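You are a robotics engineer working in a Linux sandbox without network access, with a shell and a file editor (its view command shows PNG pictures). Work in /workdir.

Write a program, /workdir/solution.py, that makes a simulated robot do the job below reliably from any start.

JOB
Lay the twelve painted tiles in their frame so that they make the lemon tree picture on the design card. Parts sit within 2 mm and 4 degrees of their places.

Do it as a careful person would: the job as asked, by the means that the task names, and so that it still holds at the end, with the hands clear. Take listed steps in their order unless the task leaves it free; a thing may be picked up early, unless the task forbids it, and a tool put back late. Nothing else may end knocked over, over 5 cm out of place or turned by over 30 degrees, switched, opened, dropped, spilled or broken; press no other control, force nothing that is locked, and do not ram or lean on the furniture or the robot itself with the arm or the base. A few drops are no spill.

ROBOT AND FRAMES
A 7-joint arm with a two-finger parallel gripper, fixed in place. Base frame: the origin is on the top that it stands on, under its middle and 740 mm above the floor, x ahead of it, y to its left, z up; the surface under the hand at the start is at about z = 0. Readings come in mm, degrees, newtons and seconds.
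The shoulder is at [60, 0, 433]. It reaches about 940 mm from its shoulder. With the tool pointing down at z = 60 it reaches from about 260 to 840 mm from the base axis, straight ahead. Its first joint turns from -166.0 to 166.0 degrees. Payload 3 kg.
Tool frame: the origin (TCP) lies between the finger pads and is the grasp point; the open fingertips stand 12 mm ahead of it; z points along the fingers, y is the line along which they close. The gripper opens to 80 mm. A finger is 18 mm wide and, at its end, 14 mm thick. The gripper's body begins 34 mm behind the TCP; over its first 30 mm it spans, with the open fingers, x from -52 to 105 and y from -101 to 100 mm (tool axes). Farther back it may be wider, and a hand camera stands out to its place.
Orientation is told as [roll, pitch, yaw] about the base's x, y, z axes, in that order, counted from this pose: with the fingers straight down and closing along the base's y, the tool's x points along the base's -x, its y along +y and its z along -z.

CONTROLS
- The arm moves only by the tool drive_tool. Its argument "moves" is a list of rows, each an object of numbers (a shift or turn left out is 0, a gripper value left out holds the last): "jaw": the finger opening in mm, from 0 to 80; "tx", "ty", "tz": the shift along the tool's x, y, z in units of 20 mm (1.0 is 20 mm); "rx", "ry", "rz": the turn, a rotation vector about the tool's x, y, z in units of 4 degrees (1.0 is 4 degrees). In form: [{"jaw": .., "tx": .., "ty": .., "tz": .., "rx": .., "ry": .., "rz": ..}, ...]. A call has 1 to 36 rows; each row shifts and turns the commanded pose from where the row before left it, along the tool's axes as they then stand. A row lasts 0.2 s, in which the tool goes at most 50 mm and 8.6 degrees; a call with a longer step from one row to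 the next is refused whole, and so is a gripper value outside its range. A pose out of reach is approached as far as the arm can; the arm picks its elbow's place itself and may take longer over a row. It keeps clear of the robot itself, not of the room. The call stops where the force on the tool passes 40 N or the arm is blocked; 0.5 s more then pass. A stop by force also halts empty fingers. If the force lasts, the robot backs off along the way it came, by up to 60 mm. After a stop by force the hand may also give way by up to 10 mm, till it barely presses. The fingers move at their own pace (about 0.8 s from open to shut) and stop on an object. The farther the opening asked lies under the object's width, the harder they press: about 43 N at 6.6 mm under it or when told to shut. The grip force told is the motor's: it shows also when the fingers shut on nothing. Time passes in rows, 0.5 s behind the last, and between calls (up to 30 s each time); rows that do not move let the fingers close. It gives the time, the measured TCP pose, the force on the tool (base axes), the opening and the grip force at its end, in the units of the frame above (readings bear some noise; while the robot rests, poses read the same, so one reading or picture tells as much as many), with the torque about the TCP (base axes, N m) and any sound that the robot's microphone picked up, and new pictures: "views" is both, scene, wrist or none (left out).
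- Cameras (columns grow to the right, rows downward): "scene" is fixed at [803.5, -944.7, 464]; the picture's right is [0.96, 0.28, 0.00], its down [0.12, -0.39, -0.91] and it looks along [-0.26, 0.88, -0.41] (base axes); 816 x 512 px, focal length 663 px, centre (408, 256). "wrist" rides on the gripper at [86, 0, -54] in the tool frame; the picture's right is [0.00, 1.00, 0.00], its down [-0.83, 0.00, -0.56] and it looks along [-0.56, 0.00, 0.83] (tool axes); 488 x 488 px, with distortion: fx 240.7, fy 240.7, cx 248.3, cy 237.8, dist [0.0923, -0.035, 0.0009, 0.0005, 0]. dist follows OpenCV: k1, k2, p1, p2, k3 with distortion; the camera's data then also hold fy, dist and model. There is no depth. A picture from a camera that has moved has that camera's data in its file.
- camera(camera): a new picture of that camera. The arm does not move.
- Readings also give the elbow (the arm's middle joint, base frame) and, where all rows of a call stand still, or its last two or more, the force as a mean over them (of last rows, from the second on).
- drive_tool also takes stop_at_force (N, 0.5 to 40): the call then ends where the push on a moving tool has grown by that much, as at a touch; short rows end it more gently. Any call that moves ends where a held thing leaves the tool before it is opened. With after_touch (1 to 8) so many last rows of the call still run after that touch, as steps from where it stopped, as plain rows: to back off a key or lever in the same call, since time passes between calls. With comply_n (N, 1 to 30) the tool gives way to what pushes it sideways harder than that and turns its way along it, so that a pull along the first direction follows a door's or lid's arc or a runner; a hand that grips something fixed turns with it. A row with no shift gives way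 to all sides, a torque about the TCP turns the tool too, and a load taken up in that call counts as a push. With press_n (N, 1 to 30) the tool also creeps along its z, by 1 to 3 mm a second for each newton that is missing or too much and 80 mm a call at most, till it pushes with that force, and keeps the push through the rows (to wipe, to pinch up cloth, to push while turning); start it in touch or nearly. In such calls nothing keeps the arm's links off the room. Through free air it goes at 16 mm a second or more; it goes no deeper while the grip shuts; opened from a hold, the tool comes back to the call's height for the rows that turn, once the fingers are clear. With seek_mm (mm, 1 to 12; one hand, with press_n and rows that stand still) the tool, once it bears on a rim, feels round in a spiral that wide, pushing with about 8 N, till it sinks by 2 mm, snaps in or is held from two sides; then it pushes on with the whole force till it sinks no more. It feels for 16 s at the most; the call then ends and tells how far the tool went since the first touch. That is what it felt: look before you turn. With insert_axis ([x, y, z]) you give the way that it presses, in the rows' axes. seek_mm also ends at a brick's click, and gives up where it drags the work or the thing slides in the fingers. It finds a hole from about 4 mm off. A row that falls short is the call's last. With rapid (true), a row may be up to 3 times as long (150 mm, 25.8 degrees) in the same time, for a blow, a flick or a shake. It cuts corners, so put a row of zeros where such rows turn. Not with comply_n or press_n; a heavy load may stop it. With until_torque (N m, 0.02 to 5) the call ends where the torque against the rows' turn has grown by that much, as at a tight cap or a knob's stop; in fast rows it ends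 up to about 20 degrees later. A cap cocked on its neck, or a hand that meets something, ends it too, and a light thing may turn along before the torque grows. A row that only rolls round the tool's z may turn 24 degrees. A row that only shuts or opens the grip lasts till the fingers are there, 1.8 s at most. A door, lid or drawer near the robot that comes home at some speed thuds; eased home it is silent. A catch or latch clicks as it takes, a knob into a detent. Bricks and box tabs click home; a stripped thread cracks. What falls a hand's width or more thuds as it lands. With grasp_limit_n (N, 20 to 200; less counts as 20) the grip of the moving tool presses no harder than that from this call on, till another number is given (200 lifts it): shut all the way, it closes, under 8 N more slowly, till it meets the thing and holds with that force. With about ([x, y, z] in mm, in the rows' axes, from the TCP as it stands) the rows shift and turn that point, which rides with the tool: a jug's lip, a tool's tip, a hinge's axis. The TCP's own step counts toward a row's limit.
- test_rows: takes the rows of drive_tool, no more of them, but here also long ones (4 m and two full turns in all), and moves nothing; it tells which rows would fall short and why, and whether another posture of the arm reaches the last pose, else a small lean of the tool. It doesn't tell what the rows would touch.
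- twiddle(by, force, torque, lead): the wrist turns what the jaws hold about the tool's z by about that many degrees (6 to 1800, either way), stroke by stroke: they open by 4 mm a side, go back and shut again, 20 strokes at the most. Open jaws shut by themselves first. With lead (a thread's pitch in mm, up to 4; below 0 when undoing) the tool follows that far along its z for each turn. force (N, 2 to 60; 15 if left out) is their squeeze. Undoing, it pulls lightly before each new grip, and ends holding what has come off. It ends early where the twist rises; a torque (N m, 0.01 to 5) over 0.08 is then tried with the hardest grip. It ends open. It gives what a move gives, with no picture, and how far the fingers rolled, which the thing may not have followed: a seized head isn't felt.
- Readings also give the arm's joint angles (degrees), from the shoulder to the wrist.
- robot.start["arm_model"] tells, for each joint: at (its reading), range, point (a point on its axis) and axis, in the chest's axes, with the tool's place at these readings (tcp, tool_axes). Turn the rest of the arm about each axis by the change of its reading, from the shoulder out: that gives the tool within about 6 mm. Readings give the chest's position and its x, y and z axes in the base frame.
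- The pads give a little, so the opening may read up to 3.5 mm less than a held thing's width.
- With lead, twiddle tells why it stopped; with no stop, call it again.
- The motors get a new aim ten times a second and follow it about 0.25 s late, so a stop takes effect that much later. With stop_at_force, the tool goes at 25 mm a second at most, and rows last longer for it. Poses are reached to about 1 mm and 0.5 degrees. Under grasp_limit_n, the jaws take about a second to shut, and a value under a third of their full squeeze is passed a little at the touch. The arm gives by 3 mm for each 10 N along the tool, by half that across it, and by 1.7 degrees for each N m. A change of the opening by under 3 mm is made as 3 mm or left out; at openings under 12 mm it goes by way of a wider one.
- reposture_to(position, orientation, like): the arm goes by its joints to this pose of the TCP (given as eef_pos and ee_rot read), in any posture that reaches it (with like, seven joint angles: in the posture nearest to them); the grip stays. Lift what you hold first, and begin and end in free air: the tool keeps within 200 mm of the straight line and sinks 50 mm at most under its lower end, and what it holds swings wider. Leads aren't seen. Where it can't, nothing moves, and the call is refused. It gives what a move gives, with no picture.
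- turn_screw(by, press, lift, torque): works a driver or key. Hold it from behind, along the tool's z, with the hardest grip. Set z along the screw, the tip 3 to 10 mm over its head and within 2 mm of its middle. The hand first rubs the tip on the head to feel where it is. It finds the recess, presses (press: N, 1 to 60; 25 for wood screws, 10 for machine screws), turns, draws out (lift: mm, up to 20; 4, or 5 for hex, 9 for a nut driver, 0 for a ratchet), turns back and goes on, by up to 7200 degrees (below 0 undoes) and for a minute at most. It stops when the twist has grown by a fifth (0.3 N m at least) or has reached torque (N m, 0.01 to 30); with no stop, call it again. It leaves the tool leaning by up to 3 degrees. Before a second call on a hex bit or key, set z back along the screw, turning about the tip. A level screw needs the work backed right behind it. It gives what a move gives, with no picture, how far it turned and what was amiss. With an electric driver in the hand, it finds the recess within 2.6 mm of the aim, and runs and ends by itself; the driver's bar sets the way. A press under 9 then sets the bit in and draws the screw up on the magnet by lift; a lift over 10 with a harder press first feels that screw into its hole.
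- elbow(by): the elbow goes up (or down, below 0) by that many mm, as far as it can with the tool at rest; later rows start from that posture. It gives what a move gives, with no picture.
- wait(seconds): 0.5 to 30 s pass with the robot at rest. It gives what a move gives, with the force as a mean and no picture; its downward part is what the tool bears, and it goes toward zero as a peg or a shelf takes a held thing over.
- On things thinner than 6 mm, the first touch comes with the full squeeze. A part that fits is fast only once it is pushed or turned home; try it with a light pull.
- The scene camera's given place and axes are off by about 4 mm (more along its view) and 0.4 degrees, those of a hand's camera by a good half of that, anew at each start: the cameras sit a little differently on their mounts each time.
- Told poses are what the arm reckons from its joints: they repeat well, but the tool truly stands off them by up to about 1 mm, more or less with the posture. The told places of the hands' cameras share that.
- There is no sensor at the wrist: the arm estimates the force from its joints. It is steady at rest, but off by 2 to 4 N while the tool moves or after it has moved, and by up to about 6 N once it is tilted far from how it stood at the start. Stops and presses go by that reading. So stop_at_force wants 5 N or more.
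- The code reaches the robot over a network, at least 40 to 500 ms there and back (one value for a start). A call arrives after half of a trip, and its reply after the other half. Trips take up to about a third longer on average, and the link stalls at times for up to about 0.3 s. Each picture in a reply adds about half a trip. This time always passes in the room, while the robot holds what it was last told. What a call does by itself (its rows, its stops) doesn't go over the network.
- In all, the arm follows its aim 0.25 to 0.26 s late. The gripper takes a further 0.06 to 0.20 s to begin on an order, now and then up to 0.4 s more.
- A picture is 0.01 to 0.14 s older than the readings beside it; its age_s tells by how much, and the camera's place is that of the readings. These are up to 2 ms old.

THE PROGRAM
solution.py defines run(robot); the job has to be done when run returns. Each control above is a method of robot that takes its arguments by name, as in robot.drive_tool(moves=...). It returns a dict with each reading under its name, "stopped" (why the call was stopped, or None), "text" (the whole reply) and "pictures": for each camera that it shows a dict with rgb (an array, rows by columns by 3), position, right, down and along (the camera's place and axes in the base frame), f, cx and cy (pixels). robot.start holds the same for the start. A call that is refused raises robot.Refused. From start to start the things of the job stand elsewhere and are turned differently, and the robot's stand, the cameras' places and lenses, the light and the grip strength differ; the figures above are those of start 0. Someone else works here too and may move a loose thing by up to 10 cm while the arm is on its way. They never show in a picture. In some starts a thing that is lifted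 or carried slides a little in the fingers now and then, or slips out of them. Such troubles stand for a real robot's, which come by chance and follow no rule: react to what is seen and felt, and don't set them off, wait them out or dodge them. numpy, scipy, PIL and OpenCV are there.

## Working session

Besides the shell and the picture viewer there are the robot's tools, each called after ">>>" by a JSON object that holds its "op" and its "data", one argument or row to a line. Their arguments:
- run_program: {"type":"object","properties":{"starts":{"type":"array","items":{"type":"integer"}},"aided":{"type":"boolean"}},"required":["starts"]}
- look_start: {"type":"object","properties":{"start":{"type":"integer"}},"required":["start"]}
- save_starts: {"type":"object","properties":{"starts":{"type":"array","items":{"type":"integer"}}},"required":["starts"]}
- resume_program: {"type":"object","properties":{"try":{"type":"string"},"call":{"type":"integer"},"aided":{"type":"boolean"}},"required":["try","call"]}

Start 0 reads:
time: 0.0
eef_pos: [542.4, 102.2, 321.5]
ee_rot: [0.0, 0.0, -0.1]
ft_force: [0.0, 0.0, 0.0]
moment: [0.0, 0.0, 0.0]
gripper_width: 80.1
grip_force: 0.1
joint angles: [11.9, -0.4, 0.0, 136.8, 0.0, 43.5, 12.0]
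elbow: [139.2, 16.9, 750.1]
chest position: [0.1, -0.1, 432.8]
chest axes: [[1.0, 0.0, 0.0], [0.0, 1.0, 0.0], [0.0, 0.0, 1.0]]
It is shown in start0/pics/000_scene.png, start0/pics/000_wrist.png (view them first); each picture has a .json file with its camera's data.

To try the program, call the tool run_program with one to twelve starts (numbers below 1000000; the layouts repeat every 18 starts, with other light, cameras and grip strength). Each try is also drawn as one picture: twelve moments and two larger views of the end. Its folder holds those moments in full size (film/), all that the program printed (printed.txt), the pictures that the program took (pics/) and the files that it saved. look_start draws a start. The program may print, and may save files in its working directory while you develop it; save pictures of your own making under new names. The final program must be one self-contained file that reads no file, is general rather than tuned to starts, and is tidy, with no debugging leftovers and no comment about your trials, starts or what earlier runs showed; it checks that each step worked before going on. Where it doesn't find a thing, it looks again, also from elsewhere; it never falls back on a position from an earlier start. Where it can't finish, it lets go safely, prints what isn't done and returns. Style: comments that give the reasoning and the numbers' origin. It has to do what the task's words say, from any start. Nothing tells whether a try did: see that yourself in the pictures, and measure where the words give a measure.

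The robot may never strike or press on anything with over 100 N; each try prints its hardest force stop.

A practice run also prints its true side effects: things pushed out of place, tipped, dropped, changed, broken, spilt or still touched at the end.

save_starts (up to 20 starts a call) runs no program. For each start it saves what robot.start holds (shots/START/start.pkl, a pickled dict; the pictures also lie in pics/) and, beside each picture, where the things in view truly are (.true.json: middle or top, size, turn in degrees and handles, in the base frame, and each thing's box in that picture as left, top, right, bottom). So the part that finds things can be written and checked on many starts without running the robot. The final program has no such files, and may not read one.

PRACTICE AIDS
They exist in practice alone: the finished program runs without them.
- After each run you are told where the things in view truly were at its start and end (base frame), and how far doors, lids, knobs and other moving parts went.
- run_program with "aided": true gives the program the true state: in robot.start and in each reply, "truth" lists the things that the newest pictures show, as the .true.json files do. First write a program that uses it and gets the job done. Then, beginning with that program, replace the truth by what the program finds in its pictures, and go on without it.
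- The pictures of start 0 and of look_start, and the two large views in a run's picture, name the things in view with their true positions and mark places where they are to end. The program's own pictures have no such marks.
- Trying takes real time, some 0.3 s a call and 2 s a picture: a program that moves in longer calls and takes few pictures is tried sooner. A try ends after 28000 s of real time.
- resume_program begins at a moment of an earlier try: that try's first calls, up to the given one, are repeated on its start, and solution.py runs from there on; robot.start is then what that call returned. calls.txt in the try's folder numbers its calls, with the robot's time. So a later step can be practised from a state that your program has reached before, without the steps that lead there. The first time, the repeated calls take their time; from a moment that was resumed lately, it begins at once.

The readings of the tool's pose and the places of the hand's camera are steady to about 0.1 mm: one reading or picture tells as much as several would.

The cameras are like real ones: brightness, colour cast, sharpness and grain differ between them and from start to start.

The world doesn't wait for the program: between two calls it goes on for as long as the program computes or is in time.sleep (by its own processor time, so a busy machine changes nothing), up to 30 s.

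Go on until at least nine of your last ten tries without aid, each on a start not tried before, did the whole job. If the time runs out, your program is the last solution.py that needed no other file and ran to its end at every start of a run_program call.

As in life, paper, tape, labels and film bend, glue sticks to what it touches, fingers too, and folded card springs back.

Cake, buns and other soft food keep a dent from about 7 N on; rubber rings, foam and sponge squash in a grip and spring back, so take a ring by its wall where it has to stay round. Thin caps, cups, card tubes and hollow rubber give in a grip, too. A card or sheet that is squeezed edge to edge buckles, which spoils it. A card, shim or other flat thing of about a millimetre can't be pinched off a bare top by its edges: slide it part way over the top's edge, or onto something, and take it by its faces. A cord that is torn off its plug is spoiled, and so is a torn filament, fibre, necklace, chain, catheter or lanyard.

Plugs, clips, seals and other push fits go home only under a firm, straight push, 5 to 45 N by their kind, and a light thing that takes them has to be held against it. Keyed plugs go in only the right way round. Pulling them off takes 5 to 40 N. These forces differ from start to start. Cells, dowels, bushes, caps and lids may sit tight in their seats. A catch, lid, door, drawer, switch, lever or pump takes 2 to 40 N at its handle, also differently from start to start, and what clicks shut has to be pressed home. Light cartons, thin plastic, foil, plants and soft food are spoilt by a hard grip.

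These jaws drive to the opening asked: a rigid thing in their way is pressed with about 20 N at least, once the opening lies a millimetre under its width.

```bash
cd /workdir; ls -laR . | head -50; cat start0/pics/*.json; nproc; free -g; python3 -c "import cv2, scipy, numpy; print(cv2.__version__, scipy.__version__, numpy.__version__)"
```

```text
.:
total 16
drwxr-xr-x  4 agent agent 4096 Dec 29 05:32 .
drwxr-xr-x 22 root  root  4096 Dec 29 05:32 ..
drwxr-xr-x  2 agent agent 4096 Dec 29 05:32 pics
drwxr-xr-x  3 agent agent 4096 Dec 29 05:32 start0

./pics:
total 8
drwxr-xr-x 2 agent agent 4096 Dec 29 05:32 .
drwxr-xr-x 4 agent agent 4096 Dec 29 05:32 ..

./start0:
total 12
drwxr-xr-x 3 agent agent 4096 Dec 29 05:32 .
drwxr-xr-x 4 agent agent 4096 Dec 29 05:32 ..
drwxr-xr-x 2 agent agent 4096 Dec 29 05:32 pics

./start0/pics:
total 1056
drwxr-xr-x 2 agent agent   4096 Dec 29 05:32 .
drwxr-xr-x 3 agent agent   4096 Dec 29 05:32 ..
-rw-r--r-- 1 agent agent    193 Jan  1  1970 000_scene.json
-rw-r--r-- 1 agent agent 651635 Jan  1  1970 000_scene.png
-rw-r--r-- 1 agent agent    268 Jan  1  1970 000_wrist.json
-rw-r--r-- 1 agent agent 406244 Jan  1  1970 000_wrist.png
{"position": [803.5, -944.7, 464.0], "right": [0.9589, 0.2836, 0.0], "down": [0.1156, -0.391, -0.9131], "along": [-0.259, 0.8756, -0.4078], "f": 662.6, "cx": 408.0, "cy": 256.0, "age_s": 0.088}{"position": [456.6, 101.5, 376.3], "right": [0.0022, 1.0, 0.001], "down": [0.8274, -0.0023, 0.5617], "along": [0.5617, -0.0004, -0.8274], "f": 240.7, "cx": 248.3, "cy": 237.8, "fy": 240.7, "dist": [0.0923, -0.035, 0.0009, 0.0005, 0], "model": "radial", "age_s": 0.07}2
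               total        used        free      shared  buff/cache   available
Mem:               3           0           3           0           0           3
Swap:              0           0           0
4.12.0 1.16.1 2.3.5
```

View /workdir/start0/pics/000_scene.png

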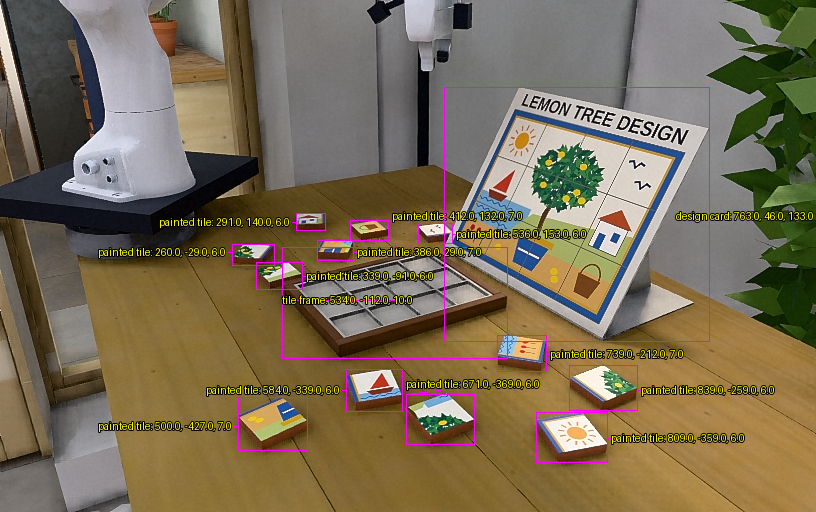

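View /workdir/start0/pics/000_wrist.png

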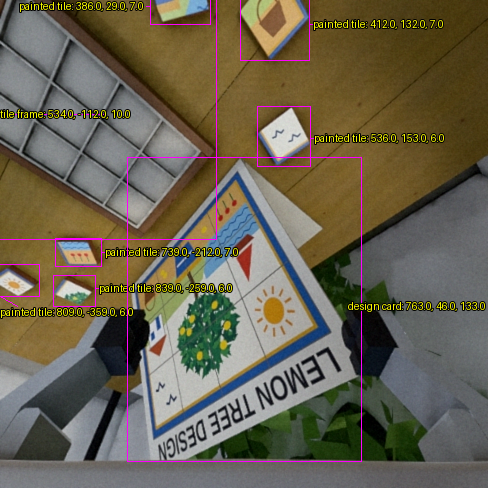

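>>> {"op": "save_starts", "data": {
  "starts": [0,1,2,3,4,5,6,7,8,9,10,11,12,13,14,15,16,17]
}}

```text
shots/0: start.pkl, pics/000_scene.true.json, pics/000_wrist.true.json
shots/1: start.pkl, pics/000_scene.true.json, pics/000_wrist.true.json
shots/2: start.pkl, pics/000_scene.true.json, pics/000_wrist.true.json
shots/3: start.pkl, pics/000_scene.true.json, pics/000_wrist.true.json
shots/4: start.pkl, pics/000_scene.true.json, pics/000_wrist.true.json
shots/5: start.pkl, pics/000_scene.true.json, pics/000_wrist.true.json
shots/6: start.pkl, pics/000_scene.true.json, pics/000_wrist.true.json
shots/7: start.pkl, pics/000_scene.true.json, pics/000_wrist.true.json
shots/8: start.pkl, pics/000_scene.true.json, pics/000_wrist.true.json
shots/9: start.pkl, pics/000_scene.true.json, pics/000_wrist.true.json
shots/10: start.pkl, pics/000_scene.true.json, pics/000_wrist.true.json
shots/11: start.pkl, pics/000_scene.true.json, pics/000_wrist.true.json
shots/12: start.pkl, pics/000_scene.true.json, pics/000_wrist.true.json
shots/13: start.pkl, pics/000_scene.true.json, pics/000_wrist.true.json
shots/14: start.pkl, pics/000_scene.true.json, pics/000_wrist.true.json
shots/15: start.pkl, pics/000_scene.true.json, pics/000_wrist.true.json
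shots/16: start.pkl, pics/000_scene.true.json, pics/000_wrist.true.json
shots/17: start.pkl, pics/000_scene.true.json, pics/000_wrist.true.json
```

>>> {"op": "look_start", "data": {
  "start": 1
}}

```text
time: 0.0
eef_pos: [228.8, -501.0, 297.2]
ee_rot: [0.0, 0.0, 0.0]
ft_force: [0.0, 0.0, 0.0]
moment: [0.0, 0.0, 0.0]
gripper_width: 79.9
grip_force: 0.1
joint angles: [-70.2, 7.5, -1.1, 130.7, 0.2, 41.8, -71.5]
elbow: [100.0, -116.0, 736.0]
chest position: [-0.2, -0.2, 433.0]
chest axes: [[1.0, -0.0002, 0.0], [0.0002, 1.0, 0.0], [0.0, 0.0, 1.0]]
pictures: runs/002_start1/pics/000_scene.png, runs/002_start1/pics/000_wrist.png
```

View /workdir/runs/002_start1/pics/000_scene.png

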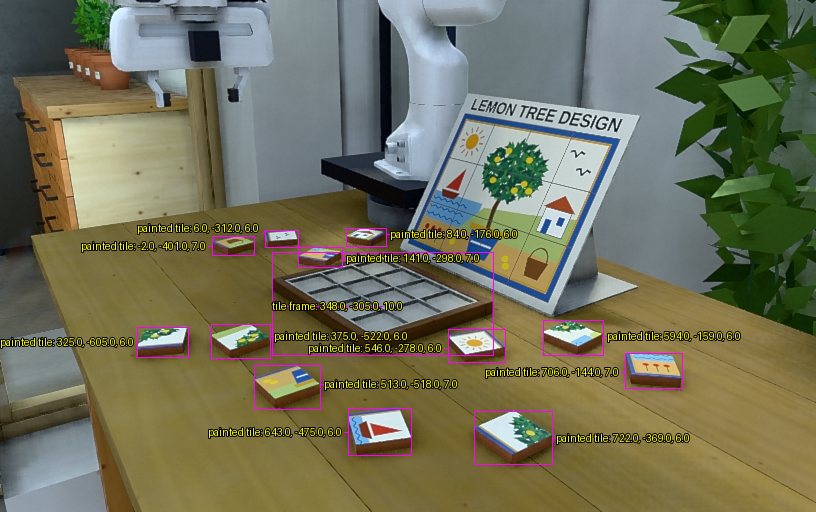

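```bash
cd /workdir; ls -R shots/0 runs; cat shots/0/pics/000_scene.true.json; echo; cat shots/0/pics/000_wrist.true.json | head -c 1500; python3 -c "
import pickle
d=pickle.load(open('shots/0/start.pkl','rb'))
for k,v in d.items():
    if k=='pictures':
        for c,p in v.items(): print(c,{a:(b if a!='rgb' else b.shape) for a,b in p.items()})
    else: print(k,v)
"
```

```text
runs:
002_start1

runs/002_start1:
pics

runs/002_start1/pics:
000_scene.json
000_scene.png
000_wrist.json
000_wrist.png

shots/0:
pics
start.pkl

shots/0/pics:
000_scene.json
000_scene.png
000_scene.true.json
000_wrist.json
000_wrist.png
000_wrist.true.json
{"time_s": 0.0, "things": [{"name": "tile frame", "centre": [534.0, -112.0, 10.0], "size": [266.0, 208.0, 20.0], "yaw": 46.0, "tilt": 0, "foot_top_z": [0.0, 20.0], "box": [282, 247, 507, 358]}, {"name": "painted tile", "centre": [809.0, -359.0, 6.0], "size": [54.0, 54.0, 12.0], "yaw": 31.0, "tilt": 0, "foot_top_z": [0.0, 12.0], "box": [536, 412, 607, 462]}, {"name": "painted tile", "centre": [260.0, -29.0, 6.0], "size": [54.0, 54.0, 12.0], "yaw": -82.0, "tilt": 0, "foot_top_z": [0.0, 12.0], "box": [232, 244, 274, 265]}, {"name": "painted tile", "centre": [839.0, -259.0, 6.0], "size": [54.0, 54.0, 12.0], "yaw": 136.0, "tilt": 0, "foot_top_z": [0.0, 12.0], "box": [569, 365, 637, 410]}, {"name": "painted tile", "centre": [536.0, 153.0, 6.0], "size": [54.0, 54.0, 12.0], "yaw": -55.0, "tilt": 0, "foot_top_z": [0.0, 13.0], "box": [418, 223, 452, 243]}, {"name": "painted tile", "centre": [584.0, -339.0, 6.0], "size": [54.0, 54.0, 13.0], "yaw": 32.0, "tilt": 0, "foot_top_z": [0.0, 13.0], "box": [346, 369, 402, 411]}, {"name": "painted tile", "centre": [671.0, -369.0, 6.0], "size": [54.0, 54.0, 13.0], "yaw": -134.0, "tilt": 0, "foot_top_z": [0.0, 13.0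], "box": [406, 394, 474, 444]}, {"name": "painted tile", "centre": [339.0, -91.0, 6.0], "size": [54.0, 54.0, 13.0], "yaw": 50.0, "tilt": 0, "foot_top_z": [0.0, 13.0], "box": [256, 262, 302, 289]}, {"name": "painted tile", "centre": [291.0, 140.0, 6.0], "size": [54.0, 54.0, 13.0], "yaw": 22.0, "tilt": 0, "foot_top_z": [0.0, 13.0], "box": [296, 213, 325, 230]}, {"name": "painted tile", "centre": [739.0, -212.0, 7.0], "size": [54.0, 54.0, 13.0], "yaw": 89.0, "tilt": 0, "foot_top_z": [0.0, 13.0], "box": [497, 335, 546, 371]}, {"name": "painted tile", "centre": [386.0, 29.0, 7.0], "size": [54.0, 54.0, 13.0], "yaw": -78.0, "tilt": 0, "foot_top_z": [0.0, 13.0], "box": [317, 240, 353, 260]}, {"name": "painted tile", "centre": [500.0, -427.0, 7.0], "size": [54.0, 54.0, 13.0], "yaw": -124.0, "tilt": 0, "foot_top_z": [0.0, 13.0], "box": [238, 397, 307, 450]}, {"name": "painted tile", "centre": [412.0, 132.0, 7.0], "size": [54.0, 54.0, 13.0], "yaw": 131.0, "tilt": 0, "foot_top_z": [0.0, 13.0], "box": [350, 220, 388, 240]}, {"name": "design card", "centre": [763.0, 46.0, 133.0], "size": [360.0, 193.0, 265.0], "yaw": -41.0, "tilt": 0, "foot_top_z": [0.0, 265.0], "box": [444, 87, 709, 341]}]}
{"time_s": 0.0, "things": [{"name": "tile frame", "centre": [534.0, -112.0, 10.0], "size": [266.0, 208.0, 20.0], "yaw": 46.0, "tilt": 0, "foot_top_z": [0.0, 20.0], "box": [-5, -15, 216, 239]}, {"name": "painted tile", "centre": [809.0, -359.0, 6.0], "size": [54.0, 54.0, 12.0], "yaw": 31.0, "tilt": 0, "foot_top_z": [0.0, 12.0], "box": [-5, 264, 39, 296]}, {"name": "painted tile", "centre": [260.0, -29.0, 6.0], "size": [54.0, 54.0, 12.0], "yaw": -82.0, "tilt": 0, "foot_top_z": [0.0, 12.0]}, {"name": "painted tile", "centre": [839.0, -259.0, 6.0], "size": [54.0, 54.0, 12.0], "yaw": 136.0, "tilt": 0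, "foot_top_z": [0.0, 12.0], "box": [53, 275, 95, 306]}, {"name": "painted tile", "centre": [536.0, 153.0, 6.0], "size": [54.0, 54.0, 12.0], "yaw": -55.0, "tilt": 0, "foot_top_z": [0.0, 13.0], "box": [257, 106, 310, 166]}, {"name": "painted tile", "centre": [584.0, -339.0, 6.0], "size": [54.0, 54.0, 13.0], "yaw": 32.0, "tilt": 0, "foot_top_z": [0.0, 13.0]}, {"name": "painted tile", "centre": [671.0, -369.0, 6.0], "size": [54.0, 54.0, 13.0], "yaw": -134.0, "tilt": 0, "foot_top_z": [0.0, 13.0]}, {"name": "painted tile", "centre": [339.0, -91.0, 6.0], "size": [54.0, 54.0, 13.0], "yaw": 50.0, "tilt": 0, "foot_top_z": [0.0, 13.0]}, {"name": "painted tile", "centre": [291.0, 140.0, 6.0], "size": [54.0, 54.0, 13.0], "yaw": 22.0, "tilt": 0, "foot_top_z": [0.0, 13.0]}, {"name": "painted tile", "centre": [739.0, -212.0, 7.0], "size": [54.0, 54.0, 13.0], "yaw": 89.0, "tilt": 0, "foot_top_z": [0.0stopped None
text time: 0.0
eef_pos: [542.4, 102.2, 321.5]
ee_rot: [0.0, 0.0, -0.1]
ft_force: [0.0, 0.0, 0.0]
moment: [0.0, 0.0, 0.0]
gripper_width: 80.1
grip_force: 0.1
joint angles: [11.9, -0.4, 0.0, 136.8, 0.0, 43.5, 12.0]
elbow: [139.2, 16.9, 750.1]
chest position: [0.1, -0.1, 432.8]
chest axes: [[1.0, 0.0, 0.0], [0.0, 1.0, 0.0], [0.0, 0.0, 1.0]]
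time 0.0
eef_pos [542.4, 102.2, 321.5]
ee_rot [0.0, 0.0, -0.1]
ft_force [0.0, 0.0, 0.0]
moment [0.0, 0.0, 0.0]
gripper_width 80.1
grip_force 0.1
joint angles [11.9, -0.4, 0.0, 136.8, 0.0, 43.5, 12.0]
elbow [139.2, 16.9, 750.1]
chest position [0.1, -0.1, 432.8]
chest axes [[1.0, 0.0, 0.0], [0.0, 1.0, 0.0], [0.0, 0.0, 1.0]]
scene {'position': array([ 803.5, -944.7,  464. ]), 'right': array([0.9589, 0.2836, 0.    ]), 'down': array([ 0.1156, -0.391 , -0.9131]), 'along': array([-0.259 ,  0.8756, -0.4078]), 'f': 662.6, 'cx': 408.0, 'cy': 256.0, 'age_s': 0.088, 'rgb': (512, 816, 3)}
wrist {'position': array([456.6, 101.5, 376.3]), 'right': array([0.0022, 1.    , 0.001 ]), 'down': array([ 0.8274, -0.0023,  0.5617]), 'along': array([ 5.617e-01, -4.000e-04, -8.274e-01]), 'f': 240.7, 'cx': 248.3, 'cy': 237.8, 'fy': 240.7, 'dist': array([ 0.0923, -0.035 ,  0.0009,  0.0005,  0.    ]), 'model': 'radial', 'age_s': 0.07, 'rgb': (488, 488, 3)}
arm_model {'at': [11.91, -0.38, 0.04, 136.79, 0.04, 43.54, 12.04], 'range': [[-164.0, 164.0], [-99.0, 99.0], [-164.0, 164.0], [6.0, 174.0], [-164.0, 164.0], [-33.0, 179.0], [-209.0, 119.0]], 'point': [[60.0, 0.0, 0.0], [60.0, 0.0, 0.0], [57.9, -0.4, 316.0], [138.6, 16.6, 316.6], [456.1, 83.9, 95.4], [456.1, 83.9, 95.4], [542.3, 102.1, -11.5]], 'axis': [[0.0, 0.0, 1.0], [-0.2064, 0.9785, 0.0], [-0.0066, -0.0014, 1.0], [-0.2071, 0.9783, 0.0], [0.6746, 0.1428, -0.7242], [-0.2065, 0.9784, 0.0005], [0.0008, 0.0007, -1.0]], 'slides': [False, False, False, False, False, False, False], 'tcp': [542.4, 102.2, -111.5], 'tool_axes': [[-1.0, 0.0021, -0.0008], [0.0021, 1.0, 0.0007], [0.0008, 0.0007, -1.0]]}
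```

```bash
cd /workdir; mkdir -p dev; cat > dev/overview.py <<'E'
import pickle, json, numpy as np, cv2
ims=[];ws=[]
for s in range(18):
    d=pickle.load(open(f'shots/{s}/start.pkl','rb'))
    t=json.load(open(f'shots/{s}/pics/000_scene.true.json'))['things']
    im=d['pictures']['scene']['rgb'][:,:,::-1].copy()
    cv2.putText(im,str(s),(10,40),0,1.3,(0,0,255),3)
    ims.append(im); ws.append(d['pictures']['wrist']['rgb'][:,:,::-1])
    p=d['pictures']['scene']
    print(s,d['eef_pos'],d['ee_rot'],'cam',p['position'],p['f'],len(t))
    w=d['pictures']['wrist']; print('   wrist',w['f'],w['fy'],w['cx'],w['cy'],w['dist'],w['rgb'].shape)
    for x in t:
        if x['name']!='painted tile': print('   ',x['name'],x['centre'],x['size'],x['yaw'])
    r=[np.hypot(x['centre'][0],x['centre'][1]) for x in t if x['name']=='painted tile']
    print('    r',np.round(sorted(r)), set(tuple(x['size']) for x in t if x['name']=='painted tile'))
for k in range(3):
    g=np.vstack([np.hstack(ims[k*6+2*i:k*6+2*i+2]) for i in range(3)])
    cv2.imwrite(f'dev/ov{k}.png',g)
E
python3 dev/overview.py
```

```text
0 [542.4, 102.2, 321.5] [0.0, 0.0, -0.1] cam [ 803.5 -944.7  464. ] 662.6 14
   wrist 240.7 240.7 248.3 237.8 [ 0.0923 -0.035   0.0009  0.0005  0.    ] (488, 488, 3)
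    tile frame [534.0, -112.0, 10.0] [266.0, 208.0, 20.0] 46.0
    design card [763.0, 46.0, 133.0] [360.0, 193.0, 265.0] -41.0
    r [262. 323. 351. 387. 433. 557. 658. 675. 766. 769. 878. 885.] {(54.0, 54.0, 12.0), (54.0, 54.0, 13.0)}
1 [228.8, -501.0, 297.2] [0.0, 0.0, 0.0] cam [1155.9 -765.2  396.8] 690.0 13
   wrist 240.7 240.7 248.3 237.8 [ 0.0923 -0.035   0.0009  0.0005  0.    ] (488, 488, 3)
    tile frame [348.0, -305.0, 10.0] [266.0, 208.0, 20.0] 4.0
    r [195. 312. 330. 401. 613. 615. 643. 687. 721. 729. 799. 811.] {(54.0, 54.0, 12.0), (54.0, 54.0, 13.0)}
2 [472.1, -112.0, 300.4] [0.0, 0.0, -0.1] cam [1193.8 -305.5  489.7] 650.5 13
   wrist 240.7 240.7 248.3 237.8 [ 0.0923 -0.035   0.0009  0.0005  0.    ] (488, 488, 3)
    tile frame [446.0, 214.0, 10.0] [266.0, 208.0, 20.0] 77.0
    r [284. 299. 319. 329. 423. 499. 701. 720. 728. 748. 831. 859.] {(54.0, 54.0, 12.0), (54.0, 54.0, 13.0)}
3 [451.6, 209.5, 342.3] [0.0, 0.0, 0.0] cam [  479.2 -1111.9   358.2] 703.4 14
   wrist 240.7 240.7 248.3 237.8 [ 0.0923 -0.035   0.0009  0.0005  0.    ] (488, 488, 3)
    tile frame [479.0, -51.0, 10.0] [266.0, 208.0, 20.0] -53.0
    design card [718.0, 92.0, 133.0] [360.0, 193.0, 265.0] -50.0
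    r [192. 310. 328. 386. 445. 483. 604. 674. 681. 746. 784. 881.] {(54.0, 54.0, 12.0), (54.0, 54.0, 13.0)}
4 [444.8, 18.9, 328.2] [0.0, 0.1, 0.0] cam [ 400.4 1153.5  404.6] 703.4 14
   wrist 240.7 240.7 248.3 237.8 [ 0.0923 -0.035   0.0009  0.0005  0.    ] (488, 488, 3)
    tile frame [524.0, 131.0, 10.0] [266.0, 208.0, 20.0] -136.0
    design card [732.0, -101.0, 133.0] [360.0, 193.0, 265.0] -134.0
    r [293. 372. 400. 409. 489. 497. 608. 727. 728. 769. 833. 875.] {(54.0, 54.0, 12.0), (54.0, 54.0, 13.0)}
5 [304.9, -377.2, 257.0] [0.0, 0.0, 0.1] cam [  638.6 -1092.9   345.3] 703.4 13
   wrist 240.7 240.7 248.3 237.8 [ 0.0923 -0.035   0.0009  0.0005  0.    ] (488, 488, 3)
    tile frame [527.0, -98.0, 10.0] [266.0, 208.0, 20.0] -48.0
    r [267. 351. 376. 409. 435. 508. 540. 687. 733. 795. 831. 865.] {(54.0, 54.0, 12.0), (54.0, 54.0, 13.0)}
6 [480.5, 67.5, 295.7] [0.0, -0.1, 0.1] cam [  568.3 -1122.    496.6] 699.1 14
   wrist 240.7 240.7 248.3 237.8 [ 0.0923 -0.035   0.0009  0.0005  0.    ] (488, 488, 3)
    tile frame [467.0, -73.0, 10.0] [266.0, 208.0, 20.0] 51.0
    design card [640.0, 160.0, 133.0] [360.0, 193.0, 265.0] -48.0
    r [191. 309. 317. 380. 383. 400. 429. 599. 634. 685. 775. 782.] {(54.0, 54.0, 12.0), (54.0, 54.0, 13.0)}
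7 [304.0, -396.1, 248.1] [0.0, 0.0, 0.0] cam [  319.7 -1213.3   415.9] 703.4 13
   wrist 240.7 240.7 248.3 237.8 [ 0.0923 -0.035   0.0009  0.0005  0.    ] (488, 488, 3)
    tile frame [303.0, -298.0, 10.0] [266.0, 208.0, 20.0] -121.0
    r [201. 299. 306. 340. 437. 447. 558. 654. 678. 772. 809. 814.] {(54.0, 54.0, 12.0), (54.0, 54.0, 13.0)}
8 [477.1, -86.9, 276.6] [0.0, 0.1, 0.0] cam [1168.   -93.3  480.9] 668.7 13
   wrist 240.7 240.7 248.3 237.8 [ 0.0923 -0.035   0.0009  0.0005  0.    ] (488, 488, 3)
    tile frame [360.0, 297.0, 10.0] [266.0, 208.0, 20.0] -12.0
    r [216. 269. 279. 300. 381. 405. 426. 577. 692. 704. 741. 806.] {(54.0, 54.0, 12.0), (54.0, 54.0, 13.0)}
9 [351.2, -300.4, 280.0] [0.0, 0.0, 0.0] cam [ -281.6 -1153.2   415.1] 696.4 14
   wrist 240.7 240.7 248.3 237.8 [ 0.0923 -0.035   0.0009  0.0005  0.    ] (488, 488, 3)
    tile frame [288.0, -364.0, 10.0] [266.0, 208.0, 20.0] -85.0
    design card [542.0, -429.0, 133.0] [360.0, 193.0, 265.0] -91.0
    r [194. 216. 242. 341. 382. 402. 544. 636. 695. 726. 772. 840.] {(54.0, 54.0, 12.0), (54.0, 54.0, 13.0)}
10 [377.2, -262.8, 286.9] [0.0, 0.0, -0.1] cam [  925.8 -1021.1   359.7] 697.5 13
   wrist 240.7 240.7 248.3 237.8 [ 0.0923 -0.035   0.0009  0.0005  0.    ] (488, 488, 3)
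    tile frame [537.0, -155.0, 10.0] [266.0, 208.0, 20.0] -45.0
    r [265. 326. 343. 398. 446. 479. 566. 763. 779. 836. 859. 870.] {(54.0, 54.0, 12.0), (54.0, 54.0, 13.0)}
11 [308.0, -433.3, 284.4] [0.0, 0.0, 0.1] cam [   24.7 -1276.8   327.2] 641.3 14
   wrist 240.7 240.7 248.3 237.8 [ 0.0923 -0.035   0.0009  0.0005  0.    ] (488, 488, 3)
    tile frame [220.0, -440.0, 10.0] [266.0, 208.0, 20.0] -90.0
    design card [511.0, -458.0, 133.0] [360.0, 193.0, 265.0] -90.0
    r [250. 264. 298. 340. 454. 499. 622. 688. 699. 765. 811. 823.] {(54.0, 54.0, 12.0), (54.0, 54.0, 13.0)}
12 [442.1, 49.3, 319.0] [0.0, 0.0, 0.0] cam [ 180.4 -805.9  377.6] 703.4 14
   wrist 240.7 240.7 248.3 237.8 [ 0.0923 -0.035   0.0009  0.0005  0.    ] (488, 488, 3)
    tile frame [473.0, -1.0, 10.0] [266.0, 208.0, 20.0] 45.0
    design card [269.0, 276.0, 133.0] [360.0, 193.0, 265.0] 45.0
    r [262. 287. 289. 379. 432. 521. 616. 628. 685. 687. 744. 832.] {(54.0, 54.0, 12.0), (54.0, 54.0, 13.0)}
13 [421.7, 266.5, 346.7] [0.0, -0.1, 0.0] cam [1190.3 -269.1  514.9] 675.9 14
   wrist 240.7 240.7 248.3 237.8 [ 0.0923 -0.035   0.0009  0.0005  0.    ] (488, 488, 3)
    tile frame [435.0, 220.0, 10.0] [266.0, 208.0, 20.0] 69.0
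    design card [526.0, 580.0, 133.0] [360.0, 193.0, 265.0] -4.0
    r [233. 274. 339. 386. 522. 595. 644. 718. 729. 739. 849. 852.] {(54.0, 54.0, 12.0), (54.0, 54.0, 13.0)}
14 [451.2, 331.1, 329.5] [0.0, 0.0, 0.0] cam [1305.5 1140.6  632.1] 703.4 13
   wrist 240.7 240.7 248.3 237.8 [ 0.0923 -0.035   0.0009  0.0005  0.    ] (488, 488, 3)
    tile frame [499.0, 347.0, 10.0] [266.0, 208.0, 20.0] -5.0
    r [178. 310. 317. 332. 431. 438. 487. 551. 680. 762. 778. 860.] {(54.0, 54.0, 12.0), (54.0, 54.0, 13.0)}
15 [319.3, -297.8, 241.9] [0.0, 0.0, 0.1] cam [  640.7 -1015.9   561.8] 623.8 13
   wrist 240.7 240.7 248.3 237.8 [ 0.0923 -0.035   0.0009  0.0005  0.    ] (488, 488, 3)
    tile frame [516.0, -142.0, 10.0] [266.0, 208.0, 20.0] -41.0
    r [212. 265. 265. 328. 336. 406. 660. 713. 778. 800. 833. 866.] {(54.0, 54.0, 12.0), (54.0, 54.0, 13.0)}
16 [390.3, -288.0, 330.4] [0.0, 0.0, 0.0] cam [ 983.5 -873.1  561.6] 680.9 13
   wrist 240.7 240.7 248.3 237.8 [ 0.0923 -0.035   0.0009  0.0005  0.    ] (488, 488, 3)
    tile frame [467.0, -85.0, 10.0] [266.0, 208.0, 20.0] -45.0
    r [195. 316. 340. 445. 464. 477. 528. 624. 677. 773. 779. 800.] {(54.0, 54.0, 12.0), (54.0, 54.0, 13.0)}
17 [422.1, -347.6, 337.4] [0.0, 0.0, 0.1] cam [ 970.4 -892.9  375.3] 703.4 13
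   wrist 240.7 240.7 248.3 237.8 [ 0.0923 -0.035   0.0009  0.0005  0.    ] (488, 488, 3)
    tile frame [452.0, -113.0, 10.0] [266.0, 208.0, 20.0] -131.0
    r [241. 272. 336. 392. 408. 431. 601. 634. 663. 696. 756. 783.] {(54.0, 54.0, 12.0), (54.0, 54.0, 13.0)}
```

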